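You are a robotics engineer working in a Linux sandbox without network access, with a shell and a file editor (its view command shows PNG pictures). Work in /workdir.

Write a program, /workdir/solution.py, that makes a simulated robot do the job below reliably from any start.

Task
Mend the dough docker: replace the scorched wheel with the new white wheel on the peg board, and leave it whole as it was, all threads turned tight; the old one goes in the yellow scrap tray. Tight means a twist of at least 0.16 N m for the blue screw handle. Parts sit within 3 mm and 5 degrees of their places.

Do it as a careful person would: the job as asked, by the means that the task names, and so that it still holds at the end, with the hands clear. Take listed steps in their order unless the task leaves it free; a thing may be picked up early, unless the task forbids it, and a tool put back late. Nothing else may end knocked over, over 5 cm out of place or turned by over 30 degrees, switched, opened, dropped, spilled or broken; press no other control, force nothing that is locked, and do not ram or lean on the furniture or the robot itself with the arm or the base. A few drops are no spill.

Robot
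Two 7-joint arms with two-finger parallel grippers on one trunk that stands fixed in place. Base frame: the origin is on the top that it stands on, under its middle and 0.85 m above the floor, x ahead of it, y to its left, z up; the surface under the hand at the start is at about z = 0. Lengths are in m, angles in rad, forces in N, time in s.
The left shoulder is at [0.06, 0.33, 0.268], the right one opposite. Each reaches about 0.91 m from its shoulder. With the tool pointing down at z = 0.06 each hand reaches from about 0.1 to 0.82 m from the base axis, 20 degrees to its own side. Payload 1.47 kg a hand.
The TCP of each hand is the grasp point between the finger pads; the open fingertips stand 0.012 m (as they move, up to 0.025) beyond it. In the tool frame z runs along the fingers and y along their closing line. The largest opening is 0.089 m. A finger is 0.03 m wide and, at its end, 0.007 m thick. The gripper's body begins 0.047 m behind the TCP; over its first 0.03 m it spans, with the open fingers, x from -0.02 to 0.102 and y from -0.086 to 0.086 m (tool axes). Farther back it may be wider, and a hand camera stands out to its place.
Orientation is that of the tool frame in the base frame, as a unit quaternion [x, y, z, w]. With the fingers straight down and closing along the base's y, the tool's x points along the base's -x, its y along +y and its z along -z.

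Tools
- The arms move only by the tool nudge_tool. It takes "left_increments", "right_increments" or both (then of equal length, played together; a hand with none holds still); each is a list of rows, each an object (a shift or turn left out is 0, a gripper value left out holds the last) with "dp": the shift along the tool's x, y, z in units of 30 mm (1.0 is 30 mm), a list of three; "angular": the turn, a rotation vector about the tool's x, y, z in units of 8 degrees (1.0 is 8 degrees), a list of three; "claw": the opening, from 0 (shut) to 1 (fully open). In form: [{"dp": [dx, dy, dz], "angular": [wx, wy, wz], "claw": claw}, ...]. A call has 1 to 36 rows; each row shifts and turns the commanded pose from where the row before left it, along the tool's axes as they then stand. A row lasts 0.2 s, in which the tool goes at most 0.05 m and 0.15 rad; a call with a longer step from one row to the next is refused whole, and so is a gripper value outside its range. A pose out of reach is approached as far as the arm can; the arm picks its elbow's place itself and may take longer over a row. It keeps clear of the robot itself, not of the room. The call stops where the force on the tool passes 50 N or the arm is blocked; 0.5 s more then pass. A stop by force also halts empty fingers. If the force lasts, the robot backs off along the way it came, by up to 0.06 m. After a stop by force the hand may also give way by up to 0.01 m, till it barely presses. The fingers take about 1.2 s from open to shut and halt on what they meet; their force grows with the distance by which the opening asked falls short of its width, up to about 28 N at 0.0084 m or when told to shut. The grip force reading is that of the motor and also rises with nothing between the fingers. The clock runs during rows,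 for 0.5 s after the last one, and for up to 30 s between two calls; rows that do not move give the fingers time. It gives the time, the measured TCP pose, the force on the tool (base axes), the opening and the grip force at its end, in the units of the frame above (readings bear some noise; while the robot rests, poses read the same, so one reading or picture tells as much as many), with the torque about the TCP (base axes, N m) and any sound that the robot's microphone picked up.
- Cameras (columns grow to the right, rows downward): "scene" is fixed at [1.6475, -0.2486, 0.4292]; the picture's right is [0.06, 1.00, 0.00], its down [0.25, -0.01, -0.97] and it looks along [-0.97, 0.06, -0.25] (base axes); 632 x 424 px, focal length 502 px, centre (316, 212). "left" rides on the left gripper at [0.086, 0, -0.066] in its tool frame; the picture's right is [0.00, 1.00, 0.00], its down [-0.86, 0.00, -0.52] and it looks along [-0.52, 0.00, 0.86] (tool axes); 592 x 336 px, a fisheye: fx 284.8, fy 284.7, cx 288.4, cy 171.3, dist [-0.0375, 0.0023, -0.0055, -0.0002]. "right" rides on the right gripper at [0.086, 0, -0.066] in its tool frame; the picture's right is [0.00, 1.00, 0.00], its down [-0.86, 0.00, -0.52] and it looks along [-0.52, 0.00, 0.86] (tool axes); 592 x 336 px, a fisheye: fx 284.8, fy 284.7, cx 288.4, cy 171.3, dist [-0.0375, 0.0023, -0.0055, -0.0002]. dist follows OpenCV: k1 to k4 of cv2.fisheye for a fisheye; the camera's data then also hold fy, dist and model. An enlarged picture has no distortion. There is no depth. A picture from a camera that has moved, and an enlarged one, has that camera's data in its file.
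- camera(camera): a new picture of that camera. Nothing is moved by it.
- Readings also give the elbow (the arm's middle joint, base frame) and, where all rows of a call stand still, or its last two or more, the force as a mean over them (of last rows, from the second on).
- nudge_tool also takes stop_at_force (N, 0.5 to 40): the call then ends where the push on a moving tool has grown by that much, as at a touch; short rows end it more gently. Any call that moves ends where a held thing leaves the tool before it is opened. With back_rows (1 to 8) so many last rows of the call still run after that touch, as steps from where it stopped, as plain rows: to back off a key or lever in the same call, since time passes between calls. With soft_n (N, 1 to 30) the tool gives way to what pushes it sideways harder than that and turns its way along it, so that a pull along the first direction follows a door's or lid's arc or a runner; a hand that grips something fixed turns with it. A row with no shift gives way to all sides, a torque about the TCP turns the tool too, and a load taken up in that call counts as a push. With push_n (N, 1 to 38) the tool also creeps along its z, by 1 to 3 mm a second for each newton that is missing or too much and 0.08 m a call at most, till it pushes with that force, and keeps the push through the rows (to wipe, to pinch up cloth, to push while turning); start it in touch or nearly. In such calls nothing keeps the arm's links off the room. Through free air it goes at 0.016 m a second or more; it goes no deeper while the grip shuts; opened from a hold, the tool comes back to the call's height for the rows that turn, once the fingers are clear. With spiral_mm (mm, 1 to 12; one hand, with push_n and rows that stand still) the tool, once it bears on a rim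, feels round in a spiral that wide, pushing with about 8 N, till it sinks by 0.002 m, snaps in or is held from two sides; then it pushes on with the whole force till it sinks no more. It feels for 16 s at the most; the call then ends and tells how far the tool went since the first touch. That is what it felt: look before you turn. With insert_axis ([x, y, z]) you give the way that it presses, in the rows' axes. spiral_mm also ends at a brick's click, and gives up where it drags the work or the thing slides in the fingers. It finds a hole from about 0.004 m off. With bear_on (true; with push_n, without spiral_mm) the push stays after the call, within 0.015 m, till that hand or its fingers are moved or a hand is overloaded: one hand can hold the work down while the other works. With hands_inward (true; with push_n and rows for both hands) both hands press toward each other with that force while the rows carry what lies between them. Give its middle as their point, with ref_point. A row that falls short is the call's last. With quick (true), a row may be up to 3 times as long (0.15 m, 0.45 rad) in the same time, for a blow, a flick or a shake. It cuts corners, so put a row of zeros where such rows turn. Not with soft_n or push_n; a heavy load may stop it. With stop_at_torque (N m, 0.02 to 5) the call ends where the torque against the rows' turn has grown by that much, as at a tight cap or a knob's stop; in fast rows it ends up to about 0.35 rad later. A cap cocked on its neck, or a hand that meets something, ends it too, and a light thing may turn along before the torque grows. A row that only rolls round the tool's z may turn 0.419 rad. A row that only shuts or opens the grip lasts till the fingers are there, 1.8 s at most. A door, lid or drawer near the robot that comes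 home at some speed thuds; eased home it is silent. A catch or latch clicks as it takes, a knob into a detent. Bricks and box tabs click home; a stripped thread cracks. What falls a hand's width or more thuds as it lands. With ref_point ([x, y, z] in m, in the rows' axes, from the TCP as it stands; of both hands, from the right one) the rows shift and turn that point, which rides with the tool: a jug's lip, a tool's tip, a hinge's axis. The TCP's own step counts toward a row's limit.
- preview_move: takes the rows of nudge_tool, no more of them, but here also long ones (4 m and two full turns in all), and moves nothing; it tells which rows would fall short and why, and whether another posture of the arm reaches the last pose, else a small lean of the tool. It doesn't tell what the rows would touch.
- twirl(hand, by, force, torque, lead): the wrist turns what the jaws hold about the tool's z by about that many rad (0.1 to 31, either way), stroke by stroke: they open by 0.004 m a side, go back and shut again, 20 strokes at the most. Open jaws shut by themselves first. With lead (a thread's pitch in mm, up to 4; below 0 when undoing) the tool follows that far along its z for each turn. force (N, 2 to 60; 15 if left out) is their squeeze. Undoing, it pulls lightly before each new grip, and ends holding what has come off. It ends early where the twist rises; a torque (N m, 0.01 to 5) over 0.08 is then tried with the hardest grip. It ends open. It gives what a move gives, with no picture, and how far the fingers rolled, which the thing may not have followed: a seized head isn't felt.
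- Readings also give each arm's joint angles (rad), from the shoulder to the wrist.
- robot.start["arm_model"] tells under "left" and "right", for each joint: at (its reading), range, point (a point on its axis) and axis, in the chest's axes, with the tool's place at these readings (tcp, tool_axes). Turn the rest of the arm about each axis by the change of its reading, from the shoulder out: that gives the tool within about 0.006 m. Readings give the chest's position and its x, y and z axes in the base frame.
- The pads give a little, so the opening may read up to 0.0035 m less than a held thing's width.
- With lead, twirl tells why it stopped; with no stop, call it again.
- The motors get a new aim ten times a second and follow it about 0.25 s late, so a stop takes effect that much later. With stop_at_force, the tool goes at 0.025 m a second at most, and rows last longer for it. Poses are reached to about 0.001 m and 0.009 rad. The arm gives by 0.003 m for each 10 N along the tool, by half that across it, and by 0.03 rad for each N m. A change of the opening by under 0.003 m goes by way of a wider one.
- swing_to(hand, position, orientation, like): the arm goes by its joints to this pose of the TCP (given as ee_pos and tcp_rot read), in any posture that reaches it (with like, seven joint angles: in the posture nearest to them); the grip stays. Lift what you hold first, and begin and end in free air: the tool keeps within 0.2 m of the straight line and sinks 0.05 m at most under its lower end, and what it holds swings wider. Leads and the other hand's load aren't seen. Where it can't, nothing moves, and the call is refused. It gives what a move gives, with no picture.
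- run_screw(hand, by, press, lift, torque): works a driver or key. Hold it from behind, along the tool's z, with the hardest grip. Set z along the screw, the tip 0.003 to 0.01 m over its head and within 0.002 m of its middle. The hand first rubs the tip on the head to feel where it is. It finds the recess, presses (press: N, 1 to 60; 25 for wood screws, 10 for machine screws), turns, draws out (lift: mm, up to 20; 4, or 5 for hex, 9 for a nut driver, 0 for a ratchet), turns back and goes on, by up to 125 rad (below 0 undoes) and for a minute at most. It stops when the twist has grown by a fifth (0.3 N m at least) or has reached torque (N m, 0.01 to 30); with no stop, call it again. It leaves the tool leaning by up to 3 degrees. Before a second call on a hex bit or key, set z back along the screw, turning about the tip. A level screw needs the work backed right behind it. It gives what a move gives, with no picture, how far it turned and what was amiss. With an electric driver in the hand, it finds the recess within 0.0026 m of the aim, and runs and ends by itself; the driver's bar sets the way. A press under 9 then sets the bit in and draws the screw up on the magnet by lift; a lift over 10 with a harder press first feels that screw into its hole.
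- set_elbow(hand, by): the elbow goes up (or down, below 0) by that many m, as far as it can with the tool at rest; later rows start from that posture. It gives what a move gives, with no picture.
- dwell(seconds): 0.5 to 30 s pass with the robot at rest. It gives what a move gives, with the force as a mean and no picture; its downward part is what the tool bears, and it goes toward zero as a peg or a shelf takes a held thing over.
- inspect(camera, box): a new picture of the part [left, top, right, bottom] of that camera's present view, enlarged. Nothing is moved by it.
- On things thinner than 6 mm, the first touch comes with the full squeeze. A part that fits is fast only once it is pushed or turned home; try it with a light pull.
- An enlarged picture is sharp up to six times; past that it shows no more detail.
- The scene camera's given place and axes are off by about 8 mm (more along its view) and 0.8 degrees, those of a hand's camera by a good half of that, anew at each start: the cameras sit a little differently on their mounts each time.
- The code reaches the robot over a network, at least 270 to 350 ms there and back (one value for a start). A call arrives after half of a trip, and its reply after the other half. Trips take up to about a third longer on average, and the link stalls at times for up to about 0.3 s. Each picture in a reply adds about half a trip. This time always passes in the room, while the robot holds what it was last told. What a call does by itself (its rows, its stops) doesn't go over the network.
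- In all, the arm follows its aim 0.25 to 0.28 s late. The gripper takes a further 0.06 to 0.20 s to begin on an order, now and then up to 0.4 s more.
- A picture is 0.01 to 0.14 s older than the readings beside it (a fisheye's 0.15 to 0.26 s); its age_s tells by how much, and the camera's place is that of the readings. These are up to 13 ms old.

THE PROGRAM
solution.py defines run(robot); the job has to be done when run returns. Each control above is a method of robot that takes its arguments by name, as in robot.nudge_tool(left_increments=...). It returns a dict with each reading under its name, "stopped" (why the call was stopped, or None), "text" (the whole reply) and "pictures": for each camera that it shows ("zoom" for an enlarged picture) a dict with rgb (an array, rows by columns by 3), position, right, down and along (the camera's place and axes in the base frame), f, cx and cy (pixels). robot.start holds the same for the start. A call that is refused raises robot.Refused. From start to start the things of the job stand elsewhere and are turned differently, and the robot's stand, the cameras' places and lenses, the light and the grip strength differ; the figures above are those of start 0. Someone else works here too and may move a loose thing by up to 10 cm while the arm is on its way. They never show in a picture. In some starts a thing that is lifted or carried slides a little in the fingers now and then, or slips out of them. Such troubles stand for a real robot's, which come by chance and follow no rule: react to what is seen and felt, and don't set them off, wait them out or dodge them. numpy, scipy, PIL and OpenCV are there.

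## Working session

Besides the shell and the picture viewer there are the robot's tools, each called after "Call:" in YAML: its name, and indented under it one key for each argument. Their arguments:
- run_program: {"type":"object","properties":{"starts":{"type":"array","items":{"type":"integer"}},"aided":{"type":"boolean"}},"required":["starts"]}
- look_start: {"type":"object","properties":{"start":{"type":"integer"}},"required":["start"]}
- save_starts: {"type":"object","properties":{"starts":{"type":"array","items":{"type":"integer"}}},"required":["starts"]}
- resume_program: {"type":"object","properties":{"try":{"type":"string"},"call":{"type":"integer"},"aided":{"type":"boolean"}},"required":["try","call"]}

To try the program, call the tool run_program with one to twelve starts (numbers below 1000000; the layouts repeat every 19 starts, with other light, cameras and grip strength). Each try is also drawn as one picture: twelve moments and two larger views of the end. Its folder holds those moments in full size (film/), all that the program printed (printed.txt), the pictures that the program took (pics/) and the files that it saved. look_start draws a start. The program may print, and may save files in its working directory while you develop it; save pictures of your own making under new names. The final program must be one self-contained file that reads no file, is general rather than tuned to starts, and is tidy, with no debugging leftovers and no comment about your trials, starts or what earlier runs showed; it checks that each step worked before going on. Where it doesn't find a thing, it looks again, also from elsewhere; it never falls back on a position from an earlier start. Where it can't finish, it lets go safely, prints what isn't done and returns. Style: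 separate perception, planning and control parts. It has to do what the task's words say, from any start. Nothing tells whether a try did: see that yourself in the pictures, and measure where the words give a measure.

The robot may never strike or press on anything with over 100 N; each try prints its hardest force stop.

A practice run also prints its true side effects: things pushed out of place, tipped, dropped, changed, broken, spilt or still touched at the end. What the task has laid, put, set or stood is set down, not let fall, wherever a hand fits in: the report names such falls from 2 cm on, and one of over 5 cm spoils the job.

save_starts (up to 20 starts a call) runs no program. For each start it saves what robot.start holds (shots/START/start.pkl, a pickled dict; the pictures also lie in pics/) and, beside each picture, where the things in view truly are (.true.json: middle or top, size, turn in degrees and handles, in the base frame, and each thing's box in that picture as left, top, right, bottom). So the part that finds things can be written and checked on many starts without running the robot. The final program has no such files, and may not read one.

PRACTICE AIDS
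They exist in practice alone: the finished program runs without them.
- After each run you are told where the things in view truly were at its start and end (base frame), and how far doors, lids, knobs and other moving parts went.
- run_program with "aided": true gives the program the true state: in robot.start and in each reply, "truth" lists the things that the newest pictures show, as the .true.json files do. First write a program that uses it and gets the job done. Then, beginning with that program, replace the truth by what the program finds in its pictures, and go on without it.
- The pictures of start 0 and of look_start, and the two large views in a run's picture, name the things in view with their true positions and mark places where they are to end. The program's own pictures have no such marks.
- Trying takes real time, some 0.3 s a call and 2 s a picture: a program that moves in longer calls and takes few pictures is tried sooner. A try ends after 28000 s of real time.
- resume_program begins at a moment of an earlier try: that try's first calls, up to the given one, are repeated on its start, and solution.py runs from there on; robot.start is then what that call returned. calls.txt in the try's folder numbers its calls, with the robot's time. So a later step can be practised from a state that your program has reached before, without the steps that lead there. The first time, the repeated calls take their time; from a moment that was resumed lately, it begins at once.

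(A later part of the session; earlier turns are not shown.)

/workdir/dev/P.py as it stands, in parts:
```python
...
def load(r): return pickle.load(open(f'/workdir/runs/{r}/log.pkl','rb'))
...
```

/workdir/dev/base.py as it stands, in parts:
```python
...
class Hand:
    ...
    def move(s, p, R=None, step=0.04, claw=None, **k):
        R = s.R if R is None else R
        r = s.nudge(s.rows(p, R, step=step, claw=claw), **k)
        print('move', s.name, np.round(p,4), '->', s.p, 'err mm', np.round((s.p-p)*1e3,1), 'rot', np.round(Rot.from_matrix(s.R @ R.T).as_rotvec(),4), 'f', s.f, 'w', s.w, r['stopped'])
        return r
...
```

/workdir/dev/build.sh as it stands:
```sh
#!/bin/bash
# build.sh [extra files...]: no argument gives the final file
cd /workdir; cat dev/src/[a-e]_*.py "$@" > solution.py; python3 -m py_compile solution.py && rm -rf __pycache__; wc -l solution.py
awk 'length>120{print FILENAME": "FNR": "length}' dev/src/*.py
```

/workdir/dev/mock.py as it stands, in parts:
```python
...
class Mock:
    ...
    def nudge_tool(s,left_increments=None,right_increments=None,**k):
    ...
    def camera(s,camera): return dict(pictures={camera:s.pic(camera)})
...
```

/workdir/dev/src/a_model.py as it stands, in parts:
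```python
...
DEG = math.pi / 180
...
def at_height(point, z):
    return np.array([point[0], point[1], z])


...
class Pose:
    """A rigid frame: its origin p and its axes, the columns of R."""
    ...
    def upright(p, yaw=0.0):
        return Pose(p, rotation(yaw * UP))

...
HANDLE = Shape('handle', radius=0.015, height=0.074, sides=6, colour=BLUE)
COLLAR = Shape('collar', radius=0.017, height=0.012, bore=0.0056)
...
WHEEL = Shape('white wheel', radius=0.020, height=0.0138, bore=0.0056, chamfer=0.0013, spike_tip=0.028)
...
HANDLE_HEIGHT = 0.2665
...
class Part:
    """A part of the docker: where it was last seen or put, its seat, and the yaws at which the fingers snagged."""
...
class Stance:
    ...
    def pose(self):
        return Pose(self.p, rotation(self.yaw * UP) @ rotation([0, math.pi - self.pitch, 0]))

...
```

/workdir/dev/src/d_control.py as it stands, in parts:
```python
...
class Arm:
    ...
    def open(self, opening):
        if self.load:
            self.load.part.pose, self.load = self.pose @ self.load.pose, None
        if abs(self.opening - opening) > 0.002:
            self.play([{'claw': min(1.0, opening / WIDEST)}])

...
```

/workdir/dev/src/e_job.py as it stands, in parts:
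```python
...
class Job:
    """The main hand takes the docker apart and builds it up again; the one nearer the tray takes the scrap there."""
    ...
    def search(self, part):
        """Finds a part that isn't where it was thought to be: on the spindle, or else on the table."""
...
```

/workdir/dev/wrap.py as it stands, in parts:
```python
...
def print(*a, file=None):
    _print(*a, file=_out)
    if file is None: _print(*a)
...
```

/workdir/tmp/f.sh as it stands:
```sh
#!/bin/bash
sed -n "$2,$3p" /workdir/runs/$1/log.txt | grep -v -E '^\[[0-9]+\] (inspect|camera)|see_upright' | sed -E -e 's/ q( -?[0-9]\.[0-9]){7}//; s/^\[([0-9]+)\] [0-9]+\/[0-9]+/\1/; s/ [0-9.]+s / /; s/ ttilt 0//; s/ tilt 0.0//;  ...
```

Call:
run_program:
  starts: [118,113,109,115,120,121,122,123,124,125,126,127]
  aided: true

```text
start 118: the program ran to its end; ended at 648 s after 276 calls; force stops 0; side effects: none; picture: runs/022_start118/film.png
truly, at the start (base frame, m): white wheel middle [0.608, 0.057, 0.105], turned 135.0 degrees; red spacer middle [0.608, 0.057, 0.118], turned 135.0 degrees; white wheel middle [0.608, 0.057, 0.131], turned 135.0 degrees; red spacer middle [0.608, 0.057, 0.144], turned 135.0 degrees; white wheel middle [0.608, 0.057, 0.157], turned 135.0 degrees; red spacer middle [0.608, 0.057, 0.169], turned 135.0 degrees; white wheel middle [0.396, 0.099, 0.027], turned 118.0 degrees; red spacer middle [0.608, 0.057, 0.195], turned 135.0 degrees; white wheel middle [0.608, 0.057, 0.208], turned 135.0 degrees; steel collar middle [0.608, 0.057, 0.221], turned 135.0 degrees; blue screw handle middle [0.608, 0.057, 0.267], turned 135.0 degrees; scorched wheel middle [0.608, 0.057, 0.182], turned 135.0 degrees; docker scrap top [0.742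, -0.092, 0.004], turned 135.0 degrees; pastry brush middle [0.41, -0.156, 0.005], turned 147.0 degrees
truly, at the end (base frame, m): white wheel middle [0.608, 0.056, 0.105], turned 132.0 degrees; red spacer middle [0.608, 0.056, 0.118], turned 132.0 degrees; white wheel middle [0.608, 0.056, 0.131], turned 132.0 degrees; red spacer middle [0.608, 0.056, 0.144], turned 132.0 degrees; white wheel middle [0.608, 0.056, 0.157], turned 132.0 degrees; red spacer middle [0.608, 0.056, 0.169], turned 132.0 degrees; white wheel middle [0.609, 0.057, 0.182], turned 132.0 degrees; red spacer middle [0.608, 0.057, 0.195], turned 132.0 degrees; white wheel middle [0.609, 0.057, 0.208], turned 132.0 degrees; steel collar middle [0.609, 0.057, 0.221], turned 132.0 degrees; blue screw handle middle [0.608, 0.057, 0.267], turned 76.0 degrees; scorched wheel middle [0.738, -0.088, 0.011], turned 120.0 degrees; docker scrap top [0.743, -0.092, 0.004], turned 135.0 degrees; syrup jug middle [0.163, -0.445, 0.05], turned -25.0 degrees
The docker is mended.
276 calls, 1913 s

start 113: the program ran to its end; ended at 687 s after 303 calls; force stops 0; side effects: none; picture: runs/022_start113/film.png
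truly, at the start (base frame, m): white wheel middle [0.467, -0.014, 0.105], turned 135.0 degrees; red spacer middle [0.467, -0.014, 0.118], turned 135.0 degrees; white wheel middle [0.467, -0.014, 0.131], turned 135.0 degrees; red spacer middle [0.467, -0.014, 0.144], turned 135.0 degrees; white wheel middle [0.467, -0.014, 0.157], turned 135.0 degrees; red spacer middle [0.467, -0.014, 0.169], turned 135.0 degrees; white wheel middle [0.336, 0.107, 0.027], turned 105.0 degrees; red spacer middle [0.467, -0.014, 0.195], turned 135.0 degrees; white wheel middle [0.467, -0.014, 0.208], turned 135.0 degrees; steel collar middle [0.467, -0.014, 0.221], turned 135.0 degrees; blue screw handle middle [0.467, -0.014, 0.267], turned 135.0 degrees; scorched wheel middle [0.467, -0.014, 0.182], turned 135.0 degrees; docker scrap top [0.601, -0.163, 0.004], turned 135.0 degrees; docker spindle middle [0.467, -0.014, 0.128], turned 135.0 degrees; peg board middle [0.336, 0.107, 0.015], turned 105.0 degrees
truly, at the end (base frame, m): white wheel middle [0.467, -0.014, 0.105], turned 132.0 degrees; red spacer middle [0.467, -0.014, 0.118], turned 132.0 degrees; white wheel middle [0.467, -0.014, 0.131], turned 132.0 degrees; red spacer middle [0.467, -0.014, 0.144], turned 132.0 degrees; white wheel middle [0.467, -0.014, 0.157], turned 132.0 degrees; red spacer middle [0.467, -0.014, 0.169], turned 132.0 degrees; white wheel middle [0.467, -0.014, 0.182], turned 102.0 degrees; red spacer middle [0.467, -0.014, 0.195], turned 147.0 degrees; white wheel middle [0.467, -0.013, 0.208], turned 133.0 degrees; steel collar middle [0.467, -0.014, 0.221], turned 97.0 degrees; blue screw handle middle [0.467, -0.014, 0.267], turned -45.0 degrees; scorched wheel middle [0.601, -0.165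, 0.011], turned 119.0 degrees; docker scrap top [0.6, -0.163, 0.004], turned 135.0 degrees; pastry brush middle [0.269, -0.226, 0.005], turned 147.0 degrees
Trying again: the collar slipped out of the left hand.
The docker is mended.
303 calls, 1954 s

start 109: the program ran to its end; ended at 701 s after 310 calls; force stops 0; side effects: none; picture: runs/022_start109/film.png
truly, at the start (base frame, m): white wheel middle [0.608, 0.057, 0.105], turned 135.0 degrees; red spacer middle [0.608, 0.057, 0.118], turned 135.0 degrees; white wheel middle [0.608, 0.057, 0.131], turned 135.0 degrees; red spacer middle [0.608, 0.057, 0.144], turned 135.0 degrees; white wheel middle [0.608, 0.057, 0.157], turned 135.0 degrees; red spacer middle [0.608, 0.057, 0.169], turned 135.0 degrees; white wheel middle [0.401, 0.076, 0.027], turned 96.0 degrees; red spacer middle [0.608, 0.057, 0.195], turned 135.0 degrees; white wheel middle [0.608, 0.057, 0.208], turned 135.0 degrees; steel collar middle [0.608, 0.057, 0.221], turned 135.0 degrees; blue screw handle middle [0.608, 0.057, 0.267], turned 135.0 degrees; scorched wheel middle [0.608, 0.057, 0.182], turned 135.0 degrees; docker scrap top [0.742, -0.092, 0.004], turned 135.0 degrees
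truly, at the end (base frame, m): white wheel middle [0.608, 0.056, 0.105], turned 132.0 degrees; red spacer middle [0.608, 0.056, 0.118], turned 132.0 degrees; white wheel middle [0.608, 0.056, 0.131], turned 132.0 degrees; red spacer middle [0.608, 0.056, 0.144], turned 132.0 degrees; white wheel middle [0.608, 0.056, 0.157], turned 132.0 degrees; red spacer middle [0.608, 0.056, 0.169], turned 132.0 degrees; white wheel middle [0.608, 0.057, 0.182], turned 103.0 degrees; red spacer middle [0.607, 0.057, 0.195], turned 161.0 degrees; white wheel middle [0.608, 0.057, 0.208], turned 133.0 degrees; steel collar middle [0.608, 0.057, 0.221], turned 132.0 degrees; blue screw handle middle [0.608, 0.057, 0.267], turned 74.0 degrees; scorched wheel middle [0.739, -0.094, 0.011], turned 121.0 degrees; docker scrap top [0.741, -0.093, 0.004], turned 135.0 degrees; syrup jug middle [0.163, -0.445, 0.05], turned -25.0 degrees
The docker is mended.
310 calls, 1934 s

start 115: the program ran to its end; ended at 644 s after 295 calls; force stops 0; side effects: none; picture: runs/022_start115/film.png
truly, at the start (base frame, m): white wheel middle [0.537, -0.014, 0.105], turned 135.0 degrees; white wheel middle [0.537, -0.014, 0.131], turned 135.0 degrees; white wheel middle [0.537, -0.014, 0.157], turned 135.0 degrees; white wheel middle [0.473, 0.081, 0.027], turned 124.0 degrees; red spacer middle [0.537, -0.014, 0.195], turned 135.0 degrees; white wheel middle [0.537, -0.014, 0.208], turned 135.0 degrees; steel collar middle [0.537, -0.014, 0.221], turned 135.0 degrees; blue screw handle middle [0.537, -0.014, 0.267], turned 135.0 degrees; scorched wheel middle [0.537, -0.014, 0.182], turned 135.0 degrees; docker scrap top [0.672, -0.163, 0.004], turned 135.0 degrees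; docker spindle middle [0.537, -0.014, 0.128], turned 135.0 degrees; peg board middle [0.473, 0.081, 0.015], turned 124.0 degrees
truly, at the end (base frame, m): white wheel middle [0.537, -0.014, 0.105], turned 132.0 degrees; red spacer middle [0.537, -0.014, 0.118], turned 132.0 degrees; white wheel middle [0.537, -0.014, 0.131], turned 132.0 degrees; red spacer middle [0.537, -0.014, 0.144], turned 132.0 degrees; white wheel middle [0.537, -0.014, 0.157], turned 132.0 degrees; red spacer middle [0.537, -0.014, 0.169], turned 132.0 degrees; white wheel middle [0.537, -0.015, 0.182], turned 102.0 degrees; red spacer middle [0.538, -0.015, 0.195], turned 118.0 degrees; white wheel middle [0.538, -0.015, 0.208], turned 133.0 degrees; steel collar middle [0.538, -0.015, 0.221], turned 133.0 degrees; blue screw handle middle [0.537, -0.014, 0.267], turned 77.0 degrees; scorched wheel middle [0.671, -0.162, 0.011], turned 119.0 degrees; docker scrap top [0.672, -0.163, 0.004], turned 135.0 degrees
The docker is mended.
295 calls, 1920 s

start 120: the program ran to its end; ended at 663 s after 294 calls; force stops 0; side effects: none; picture: runs/022_start120/film.png
truly, at the start (base frame, m): white wheel middle [0.467, -0.014, 0.105], turned 135.0 degrees; white wheel middle [0.467, -0.014, 0.131], turned 135.0 degrees; white wheel middle [0.467, -0.014, 0.157], turned 135.0 degrees; white wheel middle [0.281, -0.001, 0.027], turned 99.0 degrees; white wheel middle [0.467, -0.014, 0.208], turned 135.0 degrees; steel collar middle [0.467, -0.014, 0.221], turned 135.0 degrees; blue screw handle middle [0.467, -0.014, 0.267], turned 135.0 degrees; scorched wheel middle [0.467, -0.014, 0.182], turned 135.0 degrees; docker scrap top [0.601, -0.163, 0.004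], turned 135.0 degrees; docker spindle middle [0.467, -0.014, 0.128], turned 135.0 degrees
truly, at the end (base frame, m): white wheel middle [0.467, -0.014, 0.105], turned 132.0 degrees; red spacer middle [0.467, -0.014, 0.118], turned 132.0 degrees; white wheel middle [0.467, -0.014, 0.131], turned 132.0 degrees; red spacer middle [0.467, -0.014, 0.144], turned 132.0 degrees; white wheel middle [0.467, -0.014, 0.157], turned 132.0 degrees; red spacer middle [0.467, -0.014, 0.169], turned 132.0 degrees; white wheel middle [0.466, -0.014, 0.182], turned 102.0 degrees; red spacer middle [0.467, -0.014, 0.195], turned 131.0 degrees; white wheel middle [0.467, -0.014, 0.208], turned 131.0 degrees; steel collar middle [0.467, -0.014, 0.221], turned 131.0 degrees; blue screw handle middle [0.467, -0.014, 0.267], turned 135.0 degrees; scorched wheel middle [0.599, -0.164, 0.011], turned 121.0 degrees; docker scrap top [0.6, -0.163, 0.004], turned 135.0 degrees; pastry brush middle [0.269, -0.226, 0.005], turned 147.0 degrees
The docker is mended.
294 calls, 2014 s

start 121: the program ran to its end; ended at 673 s after 310 calls; force stops 0; side effects: none; picture: runs/022_start121/film.png
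truly, at the start (base frame, m): white wheel middle [0.431, 0.021, 0.105], turned 135.0 degrees; red spacer middle [0.431, 0.021, 0.118], turned 135.0 degrees; white wheel middle [0.431, 0.021, 0.131], turned 135.0 degrees; red spacer middle [0.431, 0.021, 0.144], turned 135.0 degrees; white wheel middle [0.431, 0.021, 0.157], turned 135.0 degrees; red spacer middle [0.431, 0.021, 0.169], turned 135.0 degrees; white wheel middle [0.26, 0.209, 0.027], turned 118.0 degrees; red spacer middle [0.431, 0.021, 0.195], turned 135.0 degrees; white wheel middle [0.431, 0.021, 0.208], turned 135.0 degrees; steel collar middle [0.431, 0.021, 0.221], turned 135.0 degrees; blue screw handle middle [0.431, 0.021, 0.267], turned 135.0 degrees; scorched wheel middle [0.431, 0.021, 0.182], turned 135.0 degrees; docker scrap top [0.566, -0.127, 0.004], turned 135.0 degrees; docker spindle middle [0.431, 0.021, 0.128], turned 135.0 degrees
truly, at the end (base frame, m): white wheel middle [0.431, 0.021, 0.105], turned 132.0 degrees; red spacer middle [0.431, 0.021, 0.118], turned 132.0 degrees; white wheel middle [0.431, 0.021, 0.131], turned 132.0 degrees; red spacer middle [0.431, 0.021, 0.144], turned 132.0 degrees; white wheel middle [0.431, 0.021, 0.157], turned 132.0 degrees; red spacer middle [0.431, 0.021, 0.169], turned 132.0 degrees; white wheel middle [0.431, 0.021, 0.182], turned 103.0 degrees; red spacer middle [0.432, 0.021, 0.195], turned 117.0 degrees; white wheel middle [0.432, 0.022, 0.208], turned 133.0 degrees; steel collar middle [0.432, 0.021, 0.221], turned 133.0 degrees; blue screw handle middle [0.431, 0.021, 0.267], turned 75.0 degrees; scorched wheel middle [0.565, -0.128, 0.011], turned 120.0 degrees; docker scrap top [0.566, -0.127, 0.004], turned 135.0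 degrees; tapered steel bowl middle [0.431, -0.445, 0.031], turned 135.0 degrees
The docker is mended.
310 calls, 1879 s

start 122: the program ran to its end; ended at 666 s after 310 calls; force stops 0; side effects: none; picture: runs/022_start122/film.png
truly, at the start (base frame, m): white wheel middle [0.608, 0.057, 0.105], turned 135.0 degrees; red spacer middle [0.608, 0.057, 0.118], turned 135.0 degrees; white wheel middle [0.608, 0.057, 0.131], turned 135.0 degrees; red spacer middle [0.608, 0.057, 0.144], turned 135.0 degrees; white wheel middle [0.608, 0.057, 0.157], turned 135.0 degrees; red spacer middle [0.608, 0.057, 0.169], turned 135.0 degrees; white wheel middle [0.432, 0.032, 0.027], turned 134.0 degrees; red spacer middle [0.608, 0.057, 0.195], turned 135.0 degrees; white wheel middle [0.608, 0.057, 0.208], turned 135.0 degrees; steel collar middle [0.608, 0.057, 0.221], turned 135.0 degrees; blue screw handle middle [0.608, 0.057, 0.267], turned 135.0 degrees; scorched wheel middle [0.608, 0.057, 0.182], turned 135.0 degrees; docker scrap top [0.742, -0.092, 0.004], turned 135.0 degrees
truly, at the end (base frame, m): white wheel middle [0.608, 0.057, 0.105], turned 132.0 degrees; red spacer middle [0.608, 0.057, 0.118], turned 132.0 degrees; white wheel middle [0.608, 0.057, 0.131], turned 132.0 degrees; red spacer middle [0.608, 0.057, 0.144], turned 132.0 degrees; white wheel middle [0.608, 0.057, 0.157], turned 132.0 degrees; red spacer middle [0.608, 0.057, 0.169], turned 132.0 degrees; white wheel middle [0.609, 0.057, 0.182], turned 133.0 degrees; red spacer middle [0.608, 0.056, 0.195], turned 133.0 degrees; white wheel middle [0.608, 0.056, 0.208], turned 133.0 degrees; steel collar middle [0.608, 0.056, 0.221], turned 58.0 degrees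; blue screw handle middle [0.608, 0.057, 0.267], turned 77.0 degrees; scorched wheel middle [0.738, -0.091, 0.011], turned 120.0 degrees; docker scrap top [0.742, -0.092, 0.004], turned 135.0 degrees; syrup jug middle [0.163, -0.445, 0.05], turned -25.0 degrees
The docker is mended.
310 calls, 1881 s

start 123: the program ran to its end; ended at 674 s after 315 calls; force stops 0; side effects: none; picture: runs/022_start123/film.png
truly, at the start (base frame, m): white wheel middle [0.467, -0.014, 0.105], turned 135.0 degrees; white wheel middle [0.467, -0.014, 0.131], turned 135.0 degrees; white wheel middle [0.467, -0.014, 0.157], turned 135.0 degrees; white wheel middle [0.317, 0.159, 0.027], turned 162.0 degrees; white wheel middle [0.467, -0.014, 0.208], turned 135.0 degrees; steel collar middle [0.467, -0.014, 0.221], turned 135.0 degrees; blue screw handle middle [0.467, -0.014, 0.267], turned 135.0 degrees; scorched wheel middle [0.467, -0.014, 0.182], turned 135.0 degrees; docker scrap top [0.601, -0.163, 0.004], turned 135.0 degrees; docker spindle middle [0.467, -0.014, 0.128], turned 135.0 degrees
truly, at the end (base frame, m): white wheel middle [0.467, -0.014, 0.105], turned 132.0 degrees; red spacer middle [0.467, -0.014, 0.118], turned 132.0 degrees; white wheel middle [0.467, -0.014, 0.131], turned 132.0 degrees; red spacer middle [0.467, -0.014, 0.144], turned 132.0 degrees; white wheel middle [0.467, -0.014, 0.157], turned 132.0 degrees; red spacer middle [0.467, -0.014, 0.169], turned 132.0 degrees; white wheel middle [0.467, -0.014, 0.182], turned 162.0 degrees; red spacer middle [0.467, -0.014, 0.195], turned 132.0 degrees; white wheel middle [0.467, -0.013, 0.208], turned 132.0 degrees; steel collar middle [0.466, -0.014, 0.221],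 turned 101.0 degrees; blue screw handle middle [0.467, -0.014, 0.267], turned -47.0 degrees; scorched wheel middle [0.599, -0.162, 0.011], turned 119.0 degrees; docker scrap top [0.601, -0.163, 0.004], turned 135.0 degrees; pastry brush middle [0.269, -0.226, 0.005], turned 147.0 degrees
The docker is mended.
315 calls, 1900 s

start 124: the program ran to its end; ended at 690 s after 303 calls; force stops 0; side effects: none; picture: runs/022_start124/film.png
truly, at the start (base frame, m): white wheel middle [0.608, 0.057, 0.105], turned 135.0 degrees; red spacer middle [0.608, 0.057, 0.118], turned 135.0 degrees; white wheel middle [0.608, 0.057, 0.131], turned 135.0 degrees; red spacer middle [0.608, 0.057, 0.144], turned 135.0 degrees; white wheel middle [0.608, 0.057, 0.157], turned 135.0 degrees; red spacer middle [0.608, 0.057, 0.169], turned 135.0 degrees; white wheel middle [0.442, 0.152, 0.027], turned 160.0 degrees; red spacer middle [0.608, 0.057, 0.195], turned 135.0 degrees; white wheel middle [0.608, 0.057, 0.208], turned 135.0 degrees; steel collar middle [0.608, 0.057, 0.221], turned 135.0 degrees; blue screw handle middle [0.608, 0.057, 0.267], turned 135.0 degrees; scorched wheel middle [0.608, 0.057, 0.182], turned 135.0 degrees; docker scrap top [0.742, -0.092, 0.004], turned 135.0 degrees
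truly, at the end (base frame, m): white wheel middle [0.608, 0.056, 0.105], turned 132.0 degrees; red spacer middle [0.608, 0.056, 0.118], turned 132.0 degrees; white wheel middle [0.608, 0.056, 0.131], turned 132.0 degrees; red spacer middle [0.608, 0.056, 0.144], turned 132.0 degrees; white wheel middle [0.608, 0.056, 0.157], turned 132.0 degrees; red spacer middle [0.608, 0.056, 0.169], turned 132.0 degrees; white wheel middle [0.608, 0.056, 0.182], turned 162.0 degrees; red spacer middle [0.608, 0.056, 0.195], turned 148.0 degrees; white wheel middle [0.609, 0.056, 0.208], turned 133.0 degrees; steel collar middle [0.608, 0.057, 0.221], turned 116.0 degrees; blue screw handle middle [0.608, 0.057, 0.267], turned 71.0 degrees; scorched wheel middle [0.741, -0.092, 0.011], turned 121.0 degrees; docker scrap top [0.742, -0.092, 0.004], turned 135.0 degrees; syrup jug middle [0.163, -0.445, 0.05], turned -25.0 degrees
The docker is mended.
303 calls, 1860 s

start 125: the program ran to its end; ended at 700 s after 309 calls; force stops 0; side effects: none; picture: runs/022_start125/film.png
truly, at the start (base frame, m): white wheel middle [0.431, -0.05, 0.105], turned 135.0 degrees; red spacer middle [0.431, -0.05, 0.118], turned 135.0 degrees; white wheel middle [0.431, -0.05, 0.131], turned 135.0 degrees; red spacer middle [0.431, -0.05, 0.144], turned 135.0 degrees; white wheel middle [0.431, -0.05, 0.157], turned 135.0 degrees; red spacer middle [0.431, -0.05, 0.169], turned 135.0 degrees; white wheel middle [0.295, 0.005, 0.027], turned 107.0 degrees; red spacer middle [0.431, -0.05, 0.195], turned 135.0 degrees; white wheel middle [0.431, -0.05, 0.208], turned 135.0 degrees; steel collar middle [0.431, -0.05, 0.221], turned 135.0 degrees; blue screw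 handle middle [0.431, -0.05, 0.267], turned 135.0 degrees; scorched wheel middle [0.431, -0.05, 0.182], turned 135.0 degrees; docker scrap top [0.566, -0.198, 0.004], turned 135.0 degrees; docker spindle middle [0.431, -0.05, 0.128], turned 135.0 degrees; peg board middle [0.295, 0.005, 0.015], turned 107.0 degrees
truly, at the end (base frame, m): white wheel middle [0.431, -0.049, 0.105], turned 132.0 degrees; red spacer middle [0.431, -0.049, 0.118], turned 132.0 degrees; white wheel middle [0.431, -0.049, 0.131], turned 132.0 degrees; red spacer middle [0.431, -0.049, 0.144], turned 132.0 degrees; white wheel middle [0.431, -0.049, 0.157], turned 132.0 degrees; red spacer middle [0.431, -0.049, 0.169], turned 132.0 degrees; white wheel middle [0.431, -0.049, 0.182], turned 102.0 degrees; red spacer middle [0.431, -0.05, 0.195], turned 132.0 degrees; white wheel middle [0.431, -0.05, 0.208], turned 132.0 degrees; steel collar middle [0.431, -0.049, 0.221], turned 145.0 degrees; blue screw handle middle [0.431, -0.05, 0.267], turned 77.0 degrees; scorched wheel middle [0.564, -0.198, 0.011], turned 122.0 degrees; docker scrap top [0.566, -0.198, 0.004], turned 135.0 degrees; pastry brush middle [0.233, -0.262, 0.005], turned 147.0 degrees
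Trying again: the collar is not where it was.
The docker is mended.
309 calls, 1939 s

start 126: the program ran to its end; ended at 692 s after 306 calls; force stops 0; side effects: none; picture: runs/022_start126/film.png
truly, at the start (base frame, m): white wheel middle [0.608, 0.057, 0.105], turned 135.0 degrees; red spacer middle [0.608, 0.057, 0.118], turned 135.0 degrees; white wheel middle [0.608, 0.057, 0.131], turned 135.0 degrees; red spacer middle [0.608, 0.057, 0.144], turned 135.0 degrees; white wheel middle [0.608, 0.057, 0.157], turned 135.0 degrees; red spacer middle [0.608, 0.057, 0.169], turned 135.0 degrees; white wheel middle [0.437, 0.087, 0.027], turned 138.0 degrees; red spacer middle [0.608, 0.057, 0.195], turned 135.0 degrees; white wheel middle [0.608, 0.057, 0.208], turned 135.0 degrees; steel collar middle [0.608, 0.057, 0.221], turned 135.0 degrees; blue screw handle middle [0.608, 0.057, 0.267], turned 135.0 degrees; scorched wheel middle [0.608, 0.057, 0.182], turned 135.0 degrees; docker scrap top [0.742, -0.092, 0.004], turned 135.0 degrees
truly, at the end (base frame, m): white wheel middle [0.608, 0.056, 0.105], turned 132.0 degrees; red spacer middle [0.608, 0.056, 0.118], turned 132.0 degrees; white wheel middle [0.608, 0.056, 0.131], turned 132.0 degrees; red spacer middle [0.608, 0.056, 0.144], turned 132.0 degrees; white wheel middle [0.608, 0.056, 0.157], turned 132.0 degrees; red spacer middle [0.608, 0.056, 0.169], turned 132.0 degrees; white wheel middle [0.609, 0.056, 0.182], turned 132.0 degrees; red spacer middle [0.609, 0.057, 0.195], turned 131.0 degrees; white wheel middle [0.608, 0.056, 0.208], turned 133.0 degrees; steel collar middle [0.608, 0.056, 0.221], turned 132.0 degrees; blue screw handle middle [0.608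, 0.057, 0.267], turned 15.0 degrees; scorched wheel middle [0.742, -0.093, 0.011], turned 121.0 degrees; docker scrap top [0.743, -0.092, 0.004], turned 135.0 degrees; syrup jug middle [0.163, -0.445, 0.05], turned -25.0 degrees
The docker is mended.
306 calls, 1918 s

start 127: the program ran to its end; ended at 666 s after 307 calls; force stops 0; side effects: none; picture: runs/022_start127/film.png
truly, at the start (base frame, m): white wheel middle [0.537, -0.014, 0.105], turned 135.0 degrees; red spacer middle [0.537, -0.014, 0.118], turned 135.0 degrees; white wheel middle [0.537, -0.014, 0.131], turned 135.0 degrees; red spacer middle [0.537, -0.014, 0.144], turned 135.0 degrees; white wheel middle [0.537, -0.014, 0.157], turned 135.0 degrees; red spacer middle [0.537, -0.014, 0.169], turned 135.0 degrees; white wheel middle [0.366, 0.027, 0.027], turned 152.0 degrees; red spacer middle [0.537, -0.014, 0.195], turned 135.0 degrees; white wheel middle [0.537, -0.014, 0.208], turned 135.0 degrees; steel collar middle [0.537, -0.014, 0.221], turned 135.0 degrees; blue screw handle middle [0.537, -0.014, 0.267], turned 135.0 degrees; scorched wheel middle [0.537, -0.014, 0.182], turned 135.0 degrees; docker scrap top [0.672, -0.163, 0.004], turned 135.0 degrees
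truly, at the end (base frame, m): white wheel middle [0.537, -0.014, 0.105], turned 132.0 degrees; red spacer middle [0.537, -0.014, 0.118], turned 132.0 degrees; white wheel middle [0.537, -0.014, 0.131], turned 132.0 degrees; red spacer middle [0.537, -0.014, 0.144], turned 132.0 degrees; white wheel middle [0.537, -0.014, 0.157], turned 132.0 degrees; red spacer middle [0.537, -0.014, 0.169], turned 132.0 degrees; white wheel middle [0.538, -0.014, 0.182], turned 162.0 degrees; red spacer middle [0.538, -0.014, 0.195], turned 132.0 degrees; white wheel middle [0.537, -0.013, 0.208], turned 133.0 degrees; steel collar middle [0.538, -0.014, 0.221], turned 134.0 degrees; blue screw handle middle [0.537, -0.014, 0.267], turned 80.0 degrees; scorched wheel middle [0.669, -0.161, 0.011], turned 119.0 degrees; docker scrap top [0.672, -0.163, 0.004], turned 135.0 degrees
The docker is mended.
307 calls, 1813 s
```

```bash
cd /workdir; cp tmp/final_021.py solution.py
```

```text
(no output)
```

```bash
cd /workdir; sed -n '68,135p' runs/021_start118/calls.txt | awk '{printf "%s:%s:%s ", $1,$2,substr($4,1,3)}'; echo; grep -l -E "start.pkl|arm_model" dev/*.py tmp/*.py; ls runs | grep -v _start | head; ls runs | head -12; grep -E "calibrated|see_upright [0-9.]+s \[" runs/022_start118/log.txt | cut -c1-200; grep -E "see_again.*handle" runs/022_start118/log.txt | head -3 | cut -c1-120; python3 -c "
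import pickle; s=pickle.load(open('shots/4/start.pkl','rb')); print(list(s)); print(list(s['pictures']['left']))"
```

```text
68:197.9:nud 69:199.8:nud 70:200.2:ins 71:202.6:nud 72:207.0:nud 73:207.4:ins 74:209.6:nud 75:212.8:nud 76:214.3:nud 77:216.1:nud 78:219.2:nud 79:225.6:nud 80:227.3:nud 81:229.2:nud 82:232.4:nud 83:232.8:cam 84:260.1:nud 85:260.5:ins 86:281.6:nud 87:282.2:ins 88:299.9:nud 89:300.3:cam 90:328.9:nud 91:329.2:ins 92:341.9:nud 93:342.3:ins 94:367.8:nud 95:368.2:ins 96:384.6:nud 97:384.9:cam 98:409.3:nud 99:409.8:ins 100:419.9:nud 101:420.5:ins 102:435.5:nud 103:436.0:ins 104:457.2:nud 105:457.8:cam 106:478.5:nud 107:478.9:ins 108:494.1:nud 109:494.5:ins 110:496.5:nud 111:499.9:nud 112:500.3:cam 113:522.7:nud 114:523.1:ins 115:533.1:nud 116:533.5:ins 117:535.4:nud 118:539.5:nud 119:541.0:nud 120:541.4:ins 121:543.2:nud 122:547.1:nud 123:551.2:nud 124:551.6:ins 125:555.3:nud 126:555.7:ins 127:556.7:cam 128:558.8:nud 129:560.3:nud 130:561.8:nud 131:563.4:nud 132:565.3:nud 133:567.9:nud 134:569.4:nud 135:571.4:nud 
dev/mock.py
dev/t11.py
dev/t12.py
dev/t6.py
tmp/final_021.py
002_start0
003_start13
004_start13
005_start13
006_start10
006_start15
006_start16
006_start2
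006_start6
006_start7
007_start10
007_start13
    see_upright 2.4s ['scrap tray q 0.60 p 0.7208 -0.0834 0.0124 tilt 0.0 yaw 136 ', 'scrap tray q 0.53 p 0.7245 -0.0867 0.0129 tilt 0.0 yaw 135 ']
    see_upright 2.4s ['scrap tray q 0.92 p 0.7389 -0.0805 0.0132 tilt 0.0 yaw 135 ', 'scrap tray q 0.91 p 0.7404 -0.0778 0.0130 tilt 0.0 yaw 136 ']
    see_upright 0.2s ['handle q 0.80 p 0.6028 0.0549 0.2675 tilt 0.0 yaw 51 err -5.2 -2.1 0.5 yaw -24 ttilt 0', 'handle q 0.77 p 0.6066 0.0530 0.2660 tilt 0.0 yaw 22 err -1.4 -4.0 -1.0 yaw 7 ttilt 0']
    calibrated 4.6s handle q 0.84 p 0.6077 0.0570 0.2665 tilt 0.1 yaw 15 err -0.3 0.0 -0.5 yaw -0 ttilt 0 cam 0.8 1.3 -2.8 0.35 -0.00 0.04
    see_upright 3.2s ['white wheel q 0.78 p 0.3951 0.0967 0.0272 tilt 0.0 yaw 27 err -0.9 -2.3 0.2 yaw -1 ttilt 0', 'white wheel q 0.77 p 0.3950 0.0967 0.0271 tilt 0.0 yaw -3 err -1.0 -2.3 0.1 yaw -1 
    calibrated 0.5s handle q 0.86 p 0.6077 0.0570 0.2665 tilt 0.0 yaw 15 err -0.3 0.0 -0.5 yaw -0 ttilt 0 cam -5.8 -1.0 -1.3 0.05 -0.18 0.09
    see_again 0.2s handle q 0.91 p 0.6077 0.0570 0.2668 tilt 0.0 yaw 14 err -0.3 -0.0 -0.2 yaw -1 ttilt 0
    see_again 0.2s handle q 0.89 p 0.4485 -0.0396 0.0372 tilt 0.0 yaw 120 err -0.5 0.4 0.2 yaw -0 ttilt 0
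    see_again 0.2s handle q 0.93 p 0.4487 -0.0397 0.0376 tilt 0.0 yaw 120 err -0.3 0.3 0.6 yaw -0 ttilt 0
['stopped', 'text', 'clock', 'left_ee_pos', 'left_tcp_rot', 'left_contact_force', 'left_torque', 'left_gripper_width', 'left_finger_force', 'left_joint angles', 'left_elbow', 'right_ee_pos', 'right_tcp_rot', 'right_contact_force', 'right_torque', 'right_gripper_width', 'right_finger_force', 'right_joint angles', 'right_elbow', 'chest position', 'chest axes', 'pictures', 'arm_model']
['position', 'right', 'down', 'along', 'f', 'cx', 'cy', 'fy', 'dist', 'model', 'age_s', 'rgb']
```

```bash
cd /workdir; python3 - <<'EOF'
import pickle, json, numpy as np
s=pickle.load(open('shots/4/start.pkl','rb'))
am=json.dumps(s['arm_model'],default=lambda a: np.asarray(a).tolist())
open('dev/resume_search.py','w').write('''

# ---- development: take up the search for the collar in a resumed try ----
def _run(robot):
    start = dict(robot.nudge_tool(left_increments=[{}]))
    start['pictures'] = {n: robot.camera(camera=n)['pictures'][n] for n in ('right', 'left')}
    start['arm_model'] = '''+am+'''
    start.setdefault('chest position', [0, 0, 0.268]); start.setdefault('chest axes', np.eye(3))
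    print([(t['name'], t.get('centre'), t.get('tilt')) for t in _truth if 'collar' in t['name'] or 'handle' in t['name']])
    robot.start = start
    job = Job(robot); scene = job.scene
    job.main, job.second = job.hands; job.active = job.main
    job.main.camera_error = np.array([0.0008, 0.0013, -0.0028, 0.35 * DEG, 0, 0.04 * DEG])
    job.second.camera_error = np.array([-0.0058, -0.001, -0.0013, 0.05 * DEG, -0.18 * DEG, 0.09 * DEG])
    scene.docker = np.array([0.6077, 0.057, HANDLE_HEIGHT]); scene.tray = Pose.upright([0.742, -0.092, 0.0125], 135 * DEG)
    scene.board = np.array([0.396, 0.099, 0.027])
    seat = Pose.upright(at_height(scene.docker, 0.221))
    collar = Part(COLLAR, Pose.upright(at_height(job.main.pose.p, 0.006)), seat, True)
    scene.parts = [collar, Part(HANDLE, Pose.upright([0.4485, -0.0396, 0.037]), seat, True), Part(WHEEL, Pose.upright(scene.board), None, True)]
    job.search(collar)
    print([(t['name'], t.get('centre'), t.get('tilt')) for t in _truth if 'collar' in t['name'] or 'handle' in t['name']])
    job.move(collar, job.main)
''')
EOF
dev/build.sh dev/wrap.py dev/resume_search.py
```

```text
2047 solution.py
```

Call:
resume_program:
  try: "021_start118"
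  call: 81
  aided: true

```text
start 118: the program ran to its end; ended at 223 s after 3 calls; force stops 0; side effects: none; picture: runs/023_start118/film.png
truly, at the start (base frame, m): white wheel middle [0.608, 0.057, 0.105], turned 135.0 degrees; red spacer middle [0.608, 0.057, 0.118], turned 135.0 degrees; white wheel middle [0.608, 0.057, 0.131], turned 135.0 degrees; red spacer middle [0.608, 0.057, 0.144], turned 135.0 degrees; white wheel middle [0.608, 0.057, 0.157], turned 135.0 degrees; red spacer middle [0.608, 0.057, 0.169], turned 135.0 degrees; white wheel middle [0.396, 0.099, 0.027], turned 118.0 degrees; red spacer middle [0.608, 0.057, 0.195], turned 135.0 degrees; white wheel middle [0.608, 0.057, 0.208], turned 135.0 degrees; steel collar middle [0.608, 0.057, 0.221], turned 135.0 degrees; blue screw handle middle [0.608, 0.057, 0.267], turned 135.0 degrees; scorched wheel middle [0.608, 0.057, 0.182], turned 135.0 degrees; docker scrap top [0.742, -0.092, 0.004], turned 135.0 degrees; pastry brush middle [0.41, -0.156, 0.005], turned 147.0 degrees
truly, at the end (base frame, m): white wheel middle [0.608, 0.057, 0.105], turned 138.0 degrees; red spacer middle [0.608, 0.057, 0.118], turned 138.0 degrees; white wheel middle [0.608, 0.057, 0.131], turned 138.0 degrees; red spacer middle [0.608, 0.057, 0.144], turned 138.0 degrees; white wheel middle [0.608, 0.057, 0.157], turned 138.0 degrees; red spacer middle [0.608, 0.057, 0.169], turned 138.0 degrees; white wheel middle [0.396, 0.099, 0.027], turned 118.0 degrees; red spacer middle [0.608, 0.057, 0.195], turned 138.0 degrees; white wheel middle [0.608, 0.057, 0.208], turned 138.0 degrees; steel collar middle [0.45, 0.154, 0.006], turned 145.0 degrees; blue screw handle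 middle [0.449, -0.041, 0.037], turned -120.0 degrees; scorched wheel middle [0.608, 0.057, 0.182], turned 138.0 degrees; docker scrap top [0.742, -0.092, 0.004], turned 135.0 degrees; docker spindle middle [0.608, 0.057, 0.128], turned 137.0 degrees; peg board middle [0.396, 0.099, 0.015], turned 118.0 degrees; pastry brush middle [0.41, -0.156, 0.005], turned 147.0 degrees
Traceback (most recent call last):
  File "solution.py", line 2022, in run
    try: _run(r)
         ~~~~^^^
  File "solution.py", line 2032, in _run
    start['arm_model'] = {"left": {"at": [1.39766, -0.47421, -0.55746, 1.52385, -0.27192, 2.01376, -2.37016], "range": [[-3.05433, 3.05433], [-2.02458, 2.05949], [-3.05433, 3.05433], [-0.05236, 3.15905], [-3.05433, 3.05433], [-1.65806, 3.10669], [-3.05433, 3.05433]], "point": [[0.06, 0.33, 0.0], [0.06, 0.33, 0.0], [0.0369, 0.4618, 0.2607], [0.0711, 0.4276, 0.281], [0.2842, 0.2488, 0.4954], [0.2842, 0.2488, 0.4954], [0.3388, 0.1958, 0.3984]], "axis": [[0.0, 0.0, -1.0], [0.985, 0.1723, 0.0], [0.0787, -0.4499, -0.8896], [0.7548, 0.6099, -0.2416], [-0.6469, 0.6306, -0.4288], [0.6977, 0.7164, 0.001], [-0.0009, -0.0006, 1.0]], "slides": [false, false, false, false, false, false, false], "tcp": [0.3389, 0.1959, 0.2486], "tool_axes": [[-1.0, 0.0008, -0.0009], [0.0008, 1.0, 0.0006], [0.0009, 0.0006, -1.0]]}, "right": {"at": [0.65834, -0.26477, 0.08831, 1.49976, 0.02339, 1.90468, -2.39075], "range": [[-3.05433, 3.05433], [-2.02458, 2.05949], [-3.05433, 3.05433], [-0.05236, 3.15905], [-3.05433, 3.05433], [-1.65806, 3.10669], [-3.05433, 3.05433]], "point": [[0.06, -0.33, 0.0], [0.06, -0.33, 0.0], [-0.0007, -0.3769, 0.2828], [0.0364, -0.3424, 0.2965], [0.2529, -0.1375, 0.4822], [0.2529, -0.1375, 0.4822], [0.3085, -0.0856, 0.3853]], "axis": [[0.0, 0.0, 1.0], [-0.6118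, 0.791, 0.0], [-0.207, -0.1601, 0.9651], [-0.6768, 0.7358, -0.0231], [0.69, 0.6449, 0.3285], [-0.6826, 0.7308, -0.0009], [0.0012, -0.0002, -1.0]], "slides": [false, false, false, false, false, false, false], "tcp": [0.3087, -0.0856, 0.2355], "tool_axes": [[-1.0, -0.0004, -0.0012], [-0.0004, 1.0, -0.0002], [0.0012, -0.0002, -1.0]]}}
                                                                                                                                                                                                                                                                                                                                                                                                                                                                                                                                                                                                                                                                ^^^^^
NameError: name 'false' is not defined. Did you mean: 'False'?

3 calls, 5 s
```

```bash
cd /workdir; cp tmp/final_021.py solution.py; ls runs | tail -2
```

```text
022_start127
023_start118
```

```bash
cd /workdir; sed -i 's/false/False/g' dev/resume_search.py; dev/build.sh dev/wrap.py dev/resume_search.py
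```

```text
2047 solution.py
```

Call:
resume_program:
  try: "021_start118"
  call: 81
  aided: true

```text
start 118: the program ran to its end; ended at 278 s after 27 calls; force stops 0; side effects: none; picture: runs/024_start118/film.png
truly, at the start (base frame, m): white wheel middle [0.608, 0.057, 0.105], turned 135.0 degrees; red spacer middle [0.608, 0.057, 0.118], turned 135.0 degrees; white wheel middle [0.608, 0.057, 0.131], turned 135.0 degrees; red spacer middle [0.608, 0.057, 0.144], turned 135.0 degrees; white wheel middle [0.608, 0.057, 0.157], turned 135.0 degrees; red spacer middle [0.608, 0.057, 0.169], turned 135.0 degrees; white wheel middle [0.396, 0.099, 0.027], turned 118.0 degrees; red spacer middle [0.608, 0.057, 0.195], turned 135.0 degrees; white wheel middle [0.608, 0.057, 0.208], turned 135.0 degrees; steel collar middle [0.608, 0.057, 0.221], turned 135.0 degrees; blue screw handle middle [0.608, 0.057, 0.267], turned 135.0 degrees; scorched wheel middle [0.608, 0.057, 0.182], turned 135.0 degrees; docker scrap top [0.742, -0.092, 0.004], turned 135.0 degrees; pastry brush middle [0.41, -0.156, 0.005], turned 147.0 degrees
truly, at the end (base frame, m): white wheel middle [0.608, 0.057, 0.105], turned 138.0 degrees; red spacer middle [0.608, 0.057, 0.118], turned 138.0 degrees; white wheel middle [0.608, 0.057, 0.131], turned 138.0 degrees; red spacer middle [0.608, 0.057, 0.144], turned 138.0 degrees; white wheel middle [0.608, 0.057, 0.157], turned 138.0 degrees; red spacer middle [0.608, 0.057, 0.169], turned 138.0 degrees; white wheel middle [0.396, 0.099, 0.027], turned 118.0 degrees; red spacer middle [0.608, 0.057, 0.195], turned 138.0 degrees; white wheel middle [0.608, 0.057, 0.208], turned 138.0 degrees; steel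 collar middle [0.501, 0.13, 0.006], turned 145.0 degrees; blue screw handle middle [0.449, -0.041, 0.037], turned -120.0 degrees; scorched wheel middle [0.608, 0.057, 0.182], turned 138.0 degrees; docker scrap top [0.742, -0.092, 0.004], turned 135.0 degrees; docker spindle middle [0.608, 0.057, 0.128], turned 137.0 degrees; peg board middle [0.396, 0.099, 0.015], turned 118.0 degrees; pastry brush middle [0.41, -0.156, 0.005], turned 147.0 degrees
[('steel collar', [0.45, 0.154, 0.006], 0), ('blue screw handle', [0.449, -0.041, 0.037], 0)]
[('steel collar', [0.45, 0.154, 0.006], 0), ('blue screw handle', [0.449, -0.041, 0.037], 0)]
27 calls, 94 s
```

```bash
cd /workdir; cp tmp/final_021.py solution.py; d=$(ls runs | tail -1); tmp/f.sh $d 1 70 420 | sed -E 's/ ttilt 0//g; s/ tilt 0.0//g; s/collar //g; s/ yaw -?[0-9]+//g'
```

```text
1 l run._run n1 p .4997 .1504 .1771 y-105 w .0470 f -0.0 0.1 -0.0 tz 0.02  
[('steel collar', [0.45, 0.154, 0.006], 0), ('blue screw handle', [0.449, -0.041, 0.037], 0)]
== search collar
4 l fly.follow n9 p .4686 .0997 .4053 y-120 p-20 w .0470 f -0.4 0.2 0.6 tz 0.00  
 see_dropped ['q 0.94 p .4490 .1574 .0053 err -1.0 3.4 -0.7', 'q 0.69 p .5287 -.1446 .0169 tilt 90.0 err 78.7 -298.6 10.9', 'q 0.68 p .5285 -.1448 .0169 tilt 90.0 err 78.5 -298.8 10.9', 'q 0.60 p .9076 -.2403 .0177 tilt 90.0 err 457.6 -394.3 11.7']
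6 l fly.follow n11 p .4376 .1382 .1136 y-120 w .0470 f 0.0 -0.3 -0.1 tz 0.01  
 see_dropped ['q 0.74 p .4497 .1549 .0065 err -0.3 0.9 0.5', 'q 0.37 p .4524 .1523 .0141 tilt 90.0 err 2.4 -1.7 8.1', 'q 0.26 p .4570 .1610 .0177 tilt 90.0 err 7.0 7.0 11.7', 'q 0.19 p .4339 .1709 .0171 tilt 90.0 err -16.1 16.9 11.1']
 see_any_way q 0.74 p .4497 .1549 .0065 err -0.3 0.9 0.5
 shows_hole True
[('steel collar', [0.45, 0.154, 0.006], 0), ('blue screw handle', [0.449, -0.041, 0.037], 0)]
== move left
== take collar
8 l fly.follow n3 p .4502 .1556 .1024 y-120 w .0470 f 0.3 0.1 -0.4 tz 0.01  
 see_again q 0.78 p .4495 .1549 .0066 err -0.5 0.9 0.6
10 l take.feel n16 p .4500 .1542 .0273 y-120 w .0470 f 0.3 0.2 0.0 tz -0.04  
11 l fly.follow n3 p .4490 .1543 .0277 y-120 w .0470 f -0.3 0.1 -0.1 tz -0.04  
12 l fly.follow n3 p .4500 .1544 .0266 y-120 w .0470 f 0.1 0.0 -0.8 tz 0.00  
13 l fly.follow n3 p .4493 .1551 .0265 y-120 w .0470 f -0.2 0.1 -0.2 tz 0.00  
 see_again q 0.86 p .4494 .1546 .0067 err -0.6 0.6 0.7
15 l take.grip n1 p .4494 .1550 .0267 y-120 w .0335 f -0.1 -0.0 -0.1 tz 0.01  
16 l take.feel n16 p .4496 .1556 .1023 y-120 w .0335 f -0.6 0.4 -0.1 tz 0.00  
== park left left
17 l fly.follow n4 p .5002 .1282 .1006 y-120 w .0335 f 0.4 -0.2 -0.3 tz 0.00  
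 see_in_hand q 0.74 p -.0002 -.0004 .0200 err -0.6 0.5 0.4 slid 0.2 -0.4 0.0
 is_bare_round True
20 l fly.follow n5 p .5006 .1318 .0515 y-120 w .0335 f -0.1 0.1 -1.1 tz 0.00  
21 l fly.follow n3 p .4997 .1299 .0507 y-120 w .0335 f -0.1 0.1 -0.8 tz 0.00  
22 l fly.follow n3 p .5006 .1299 .0514 y-120 p-1 w .0335 f -0.1 0.2 -0.6 tz -0.01  
23 l lower.feel n5 p .5008 .1303 .0315 y-120 w .0335 f 0.1 1.1 -0.5 tz 0.01  
24 l lower.feel n11 p .5011 .1300 .0268 y-120 w .0335 f -0.6 0.5 0.0 tz 0.01 STOP F 
25 l release.open n1 p .5011 .1300 .0267 y-120 w .0471 f 0.1 -0.1 0.1 tz 0.01  
26 l rise.follow n5 p .5006 .1301 .1016 y-120 w .0471 f -0.3 0.2 0.3 tz 0.00  
 see_again q 0.72 p .4997 .1304 .0060 err -1.3 0.4 0.0
27 calls, 94 s
```

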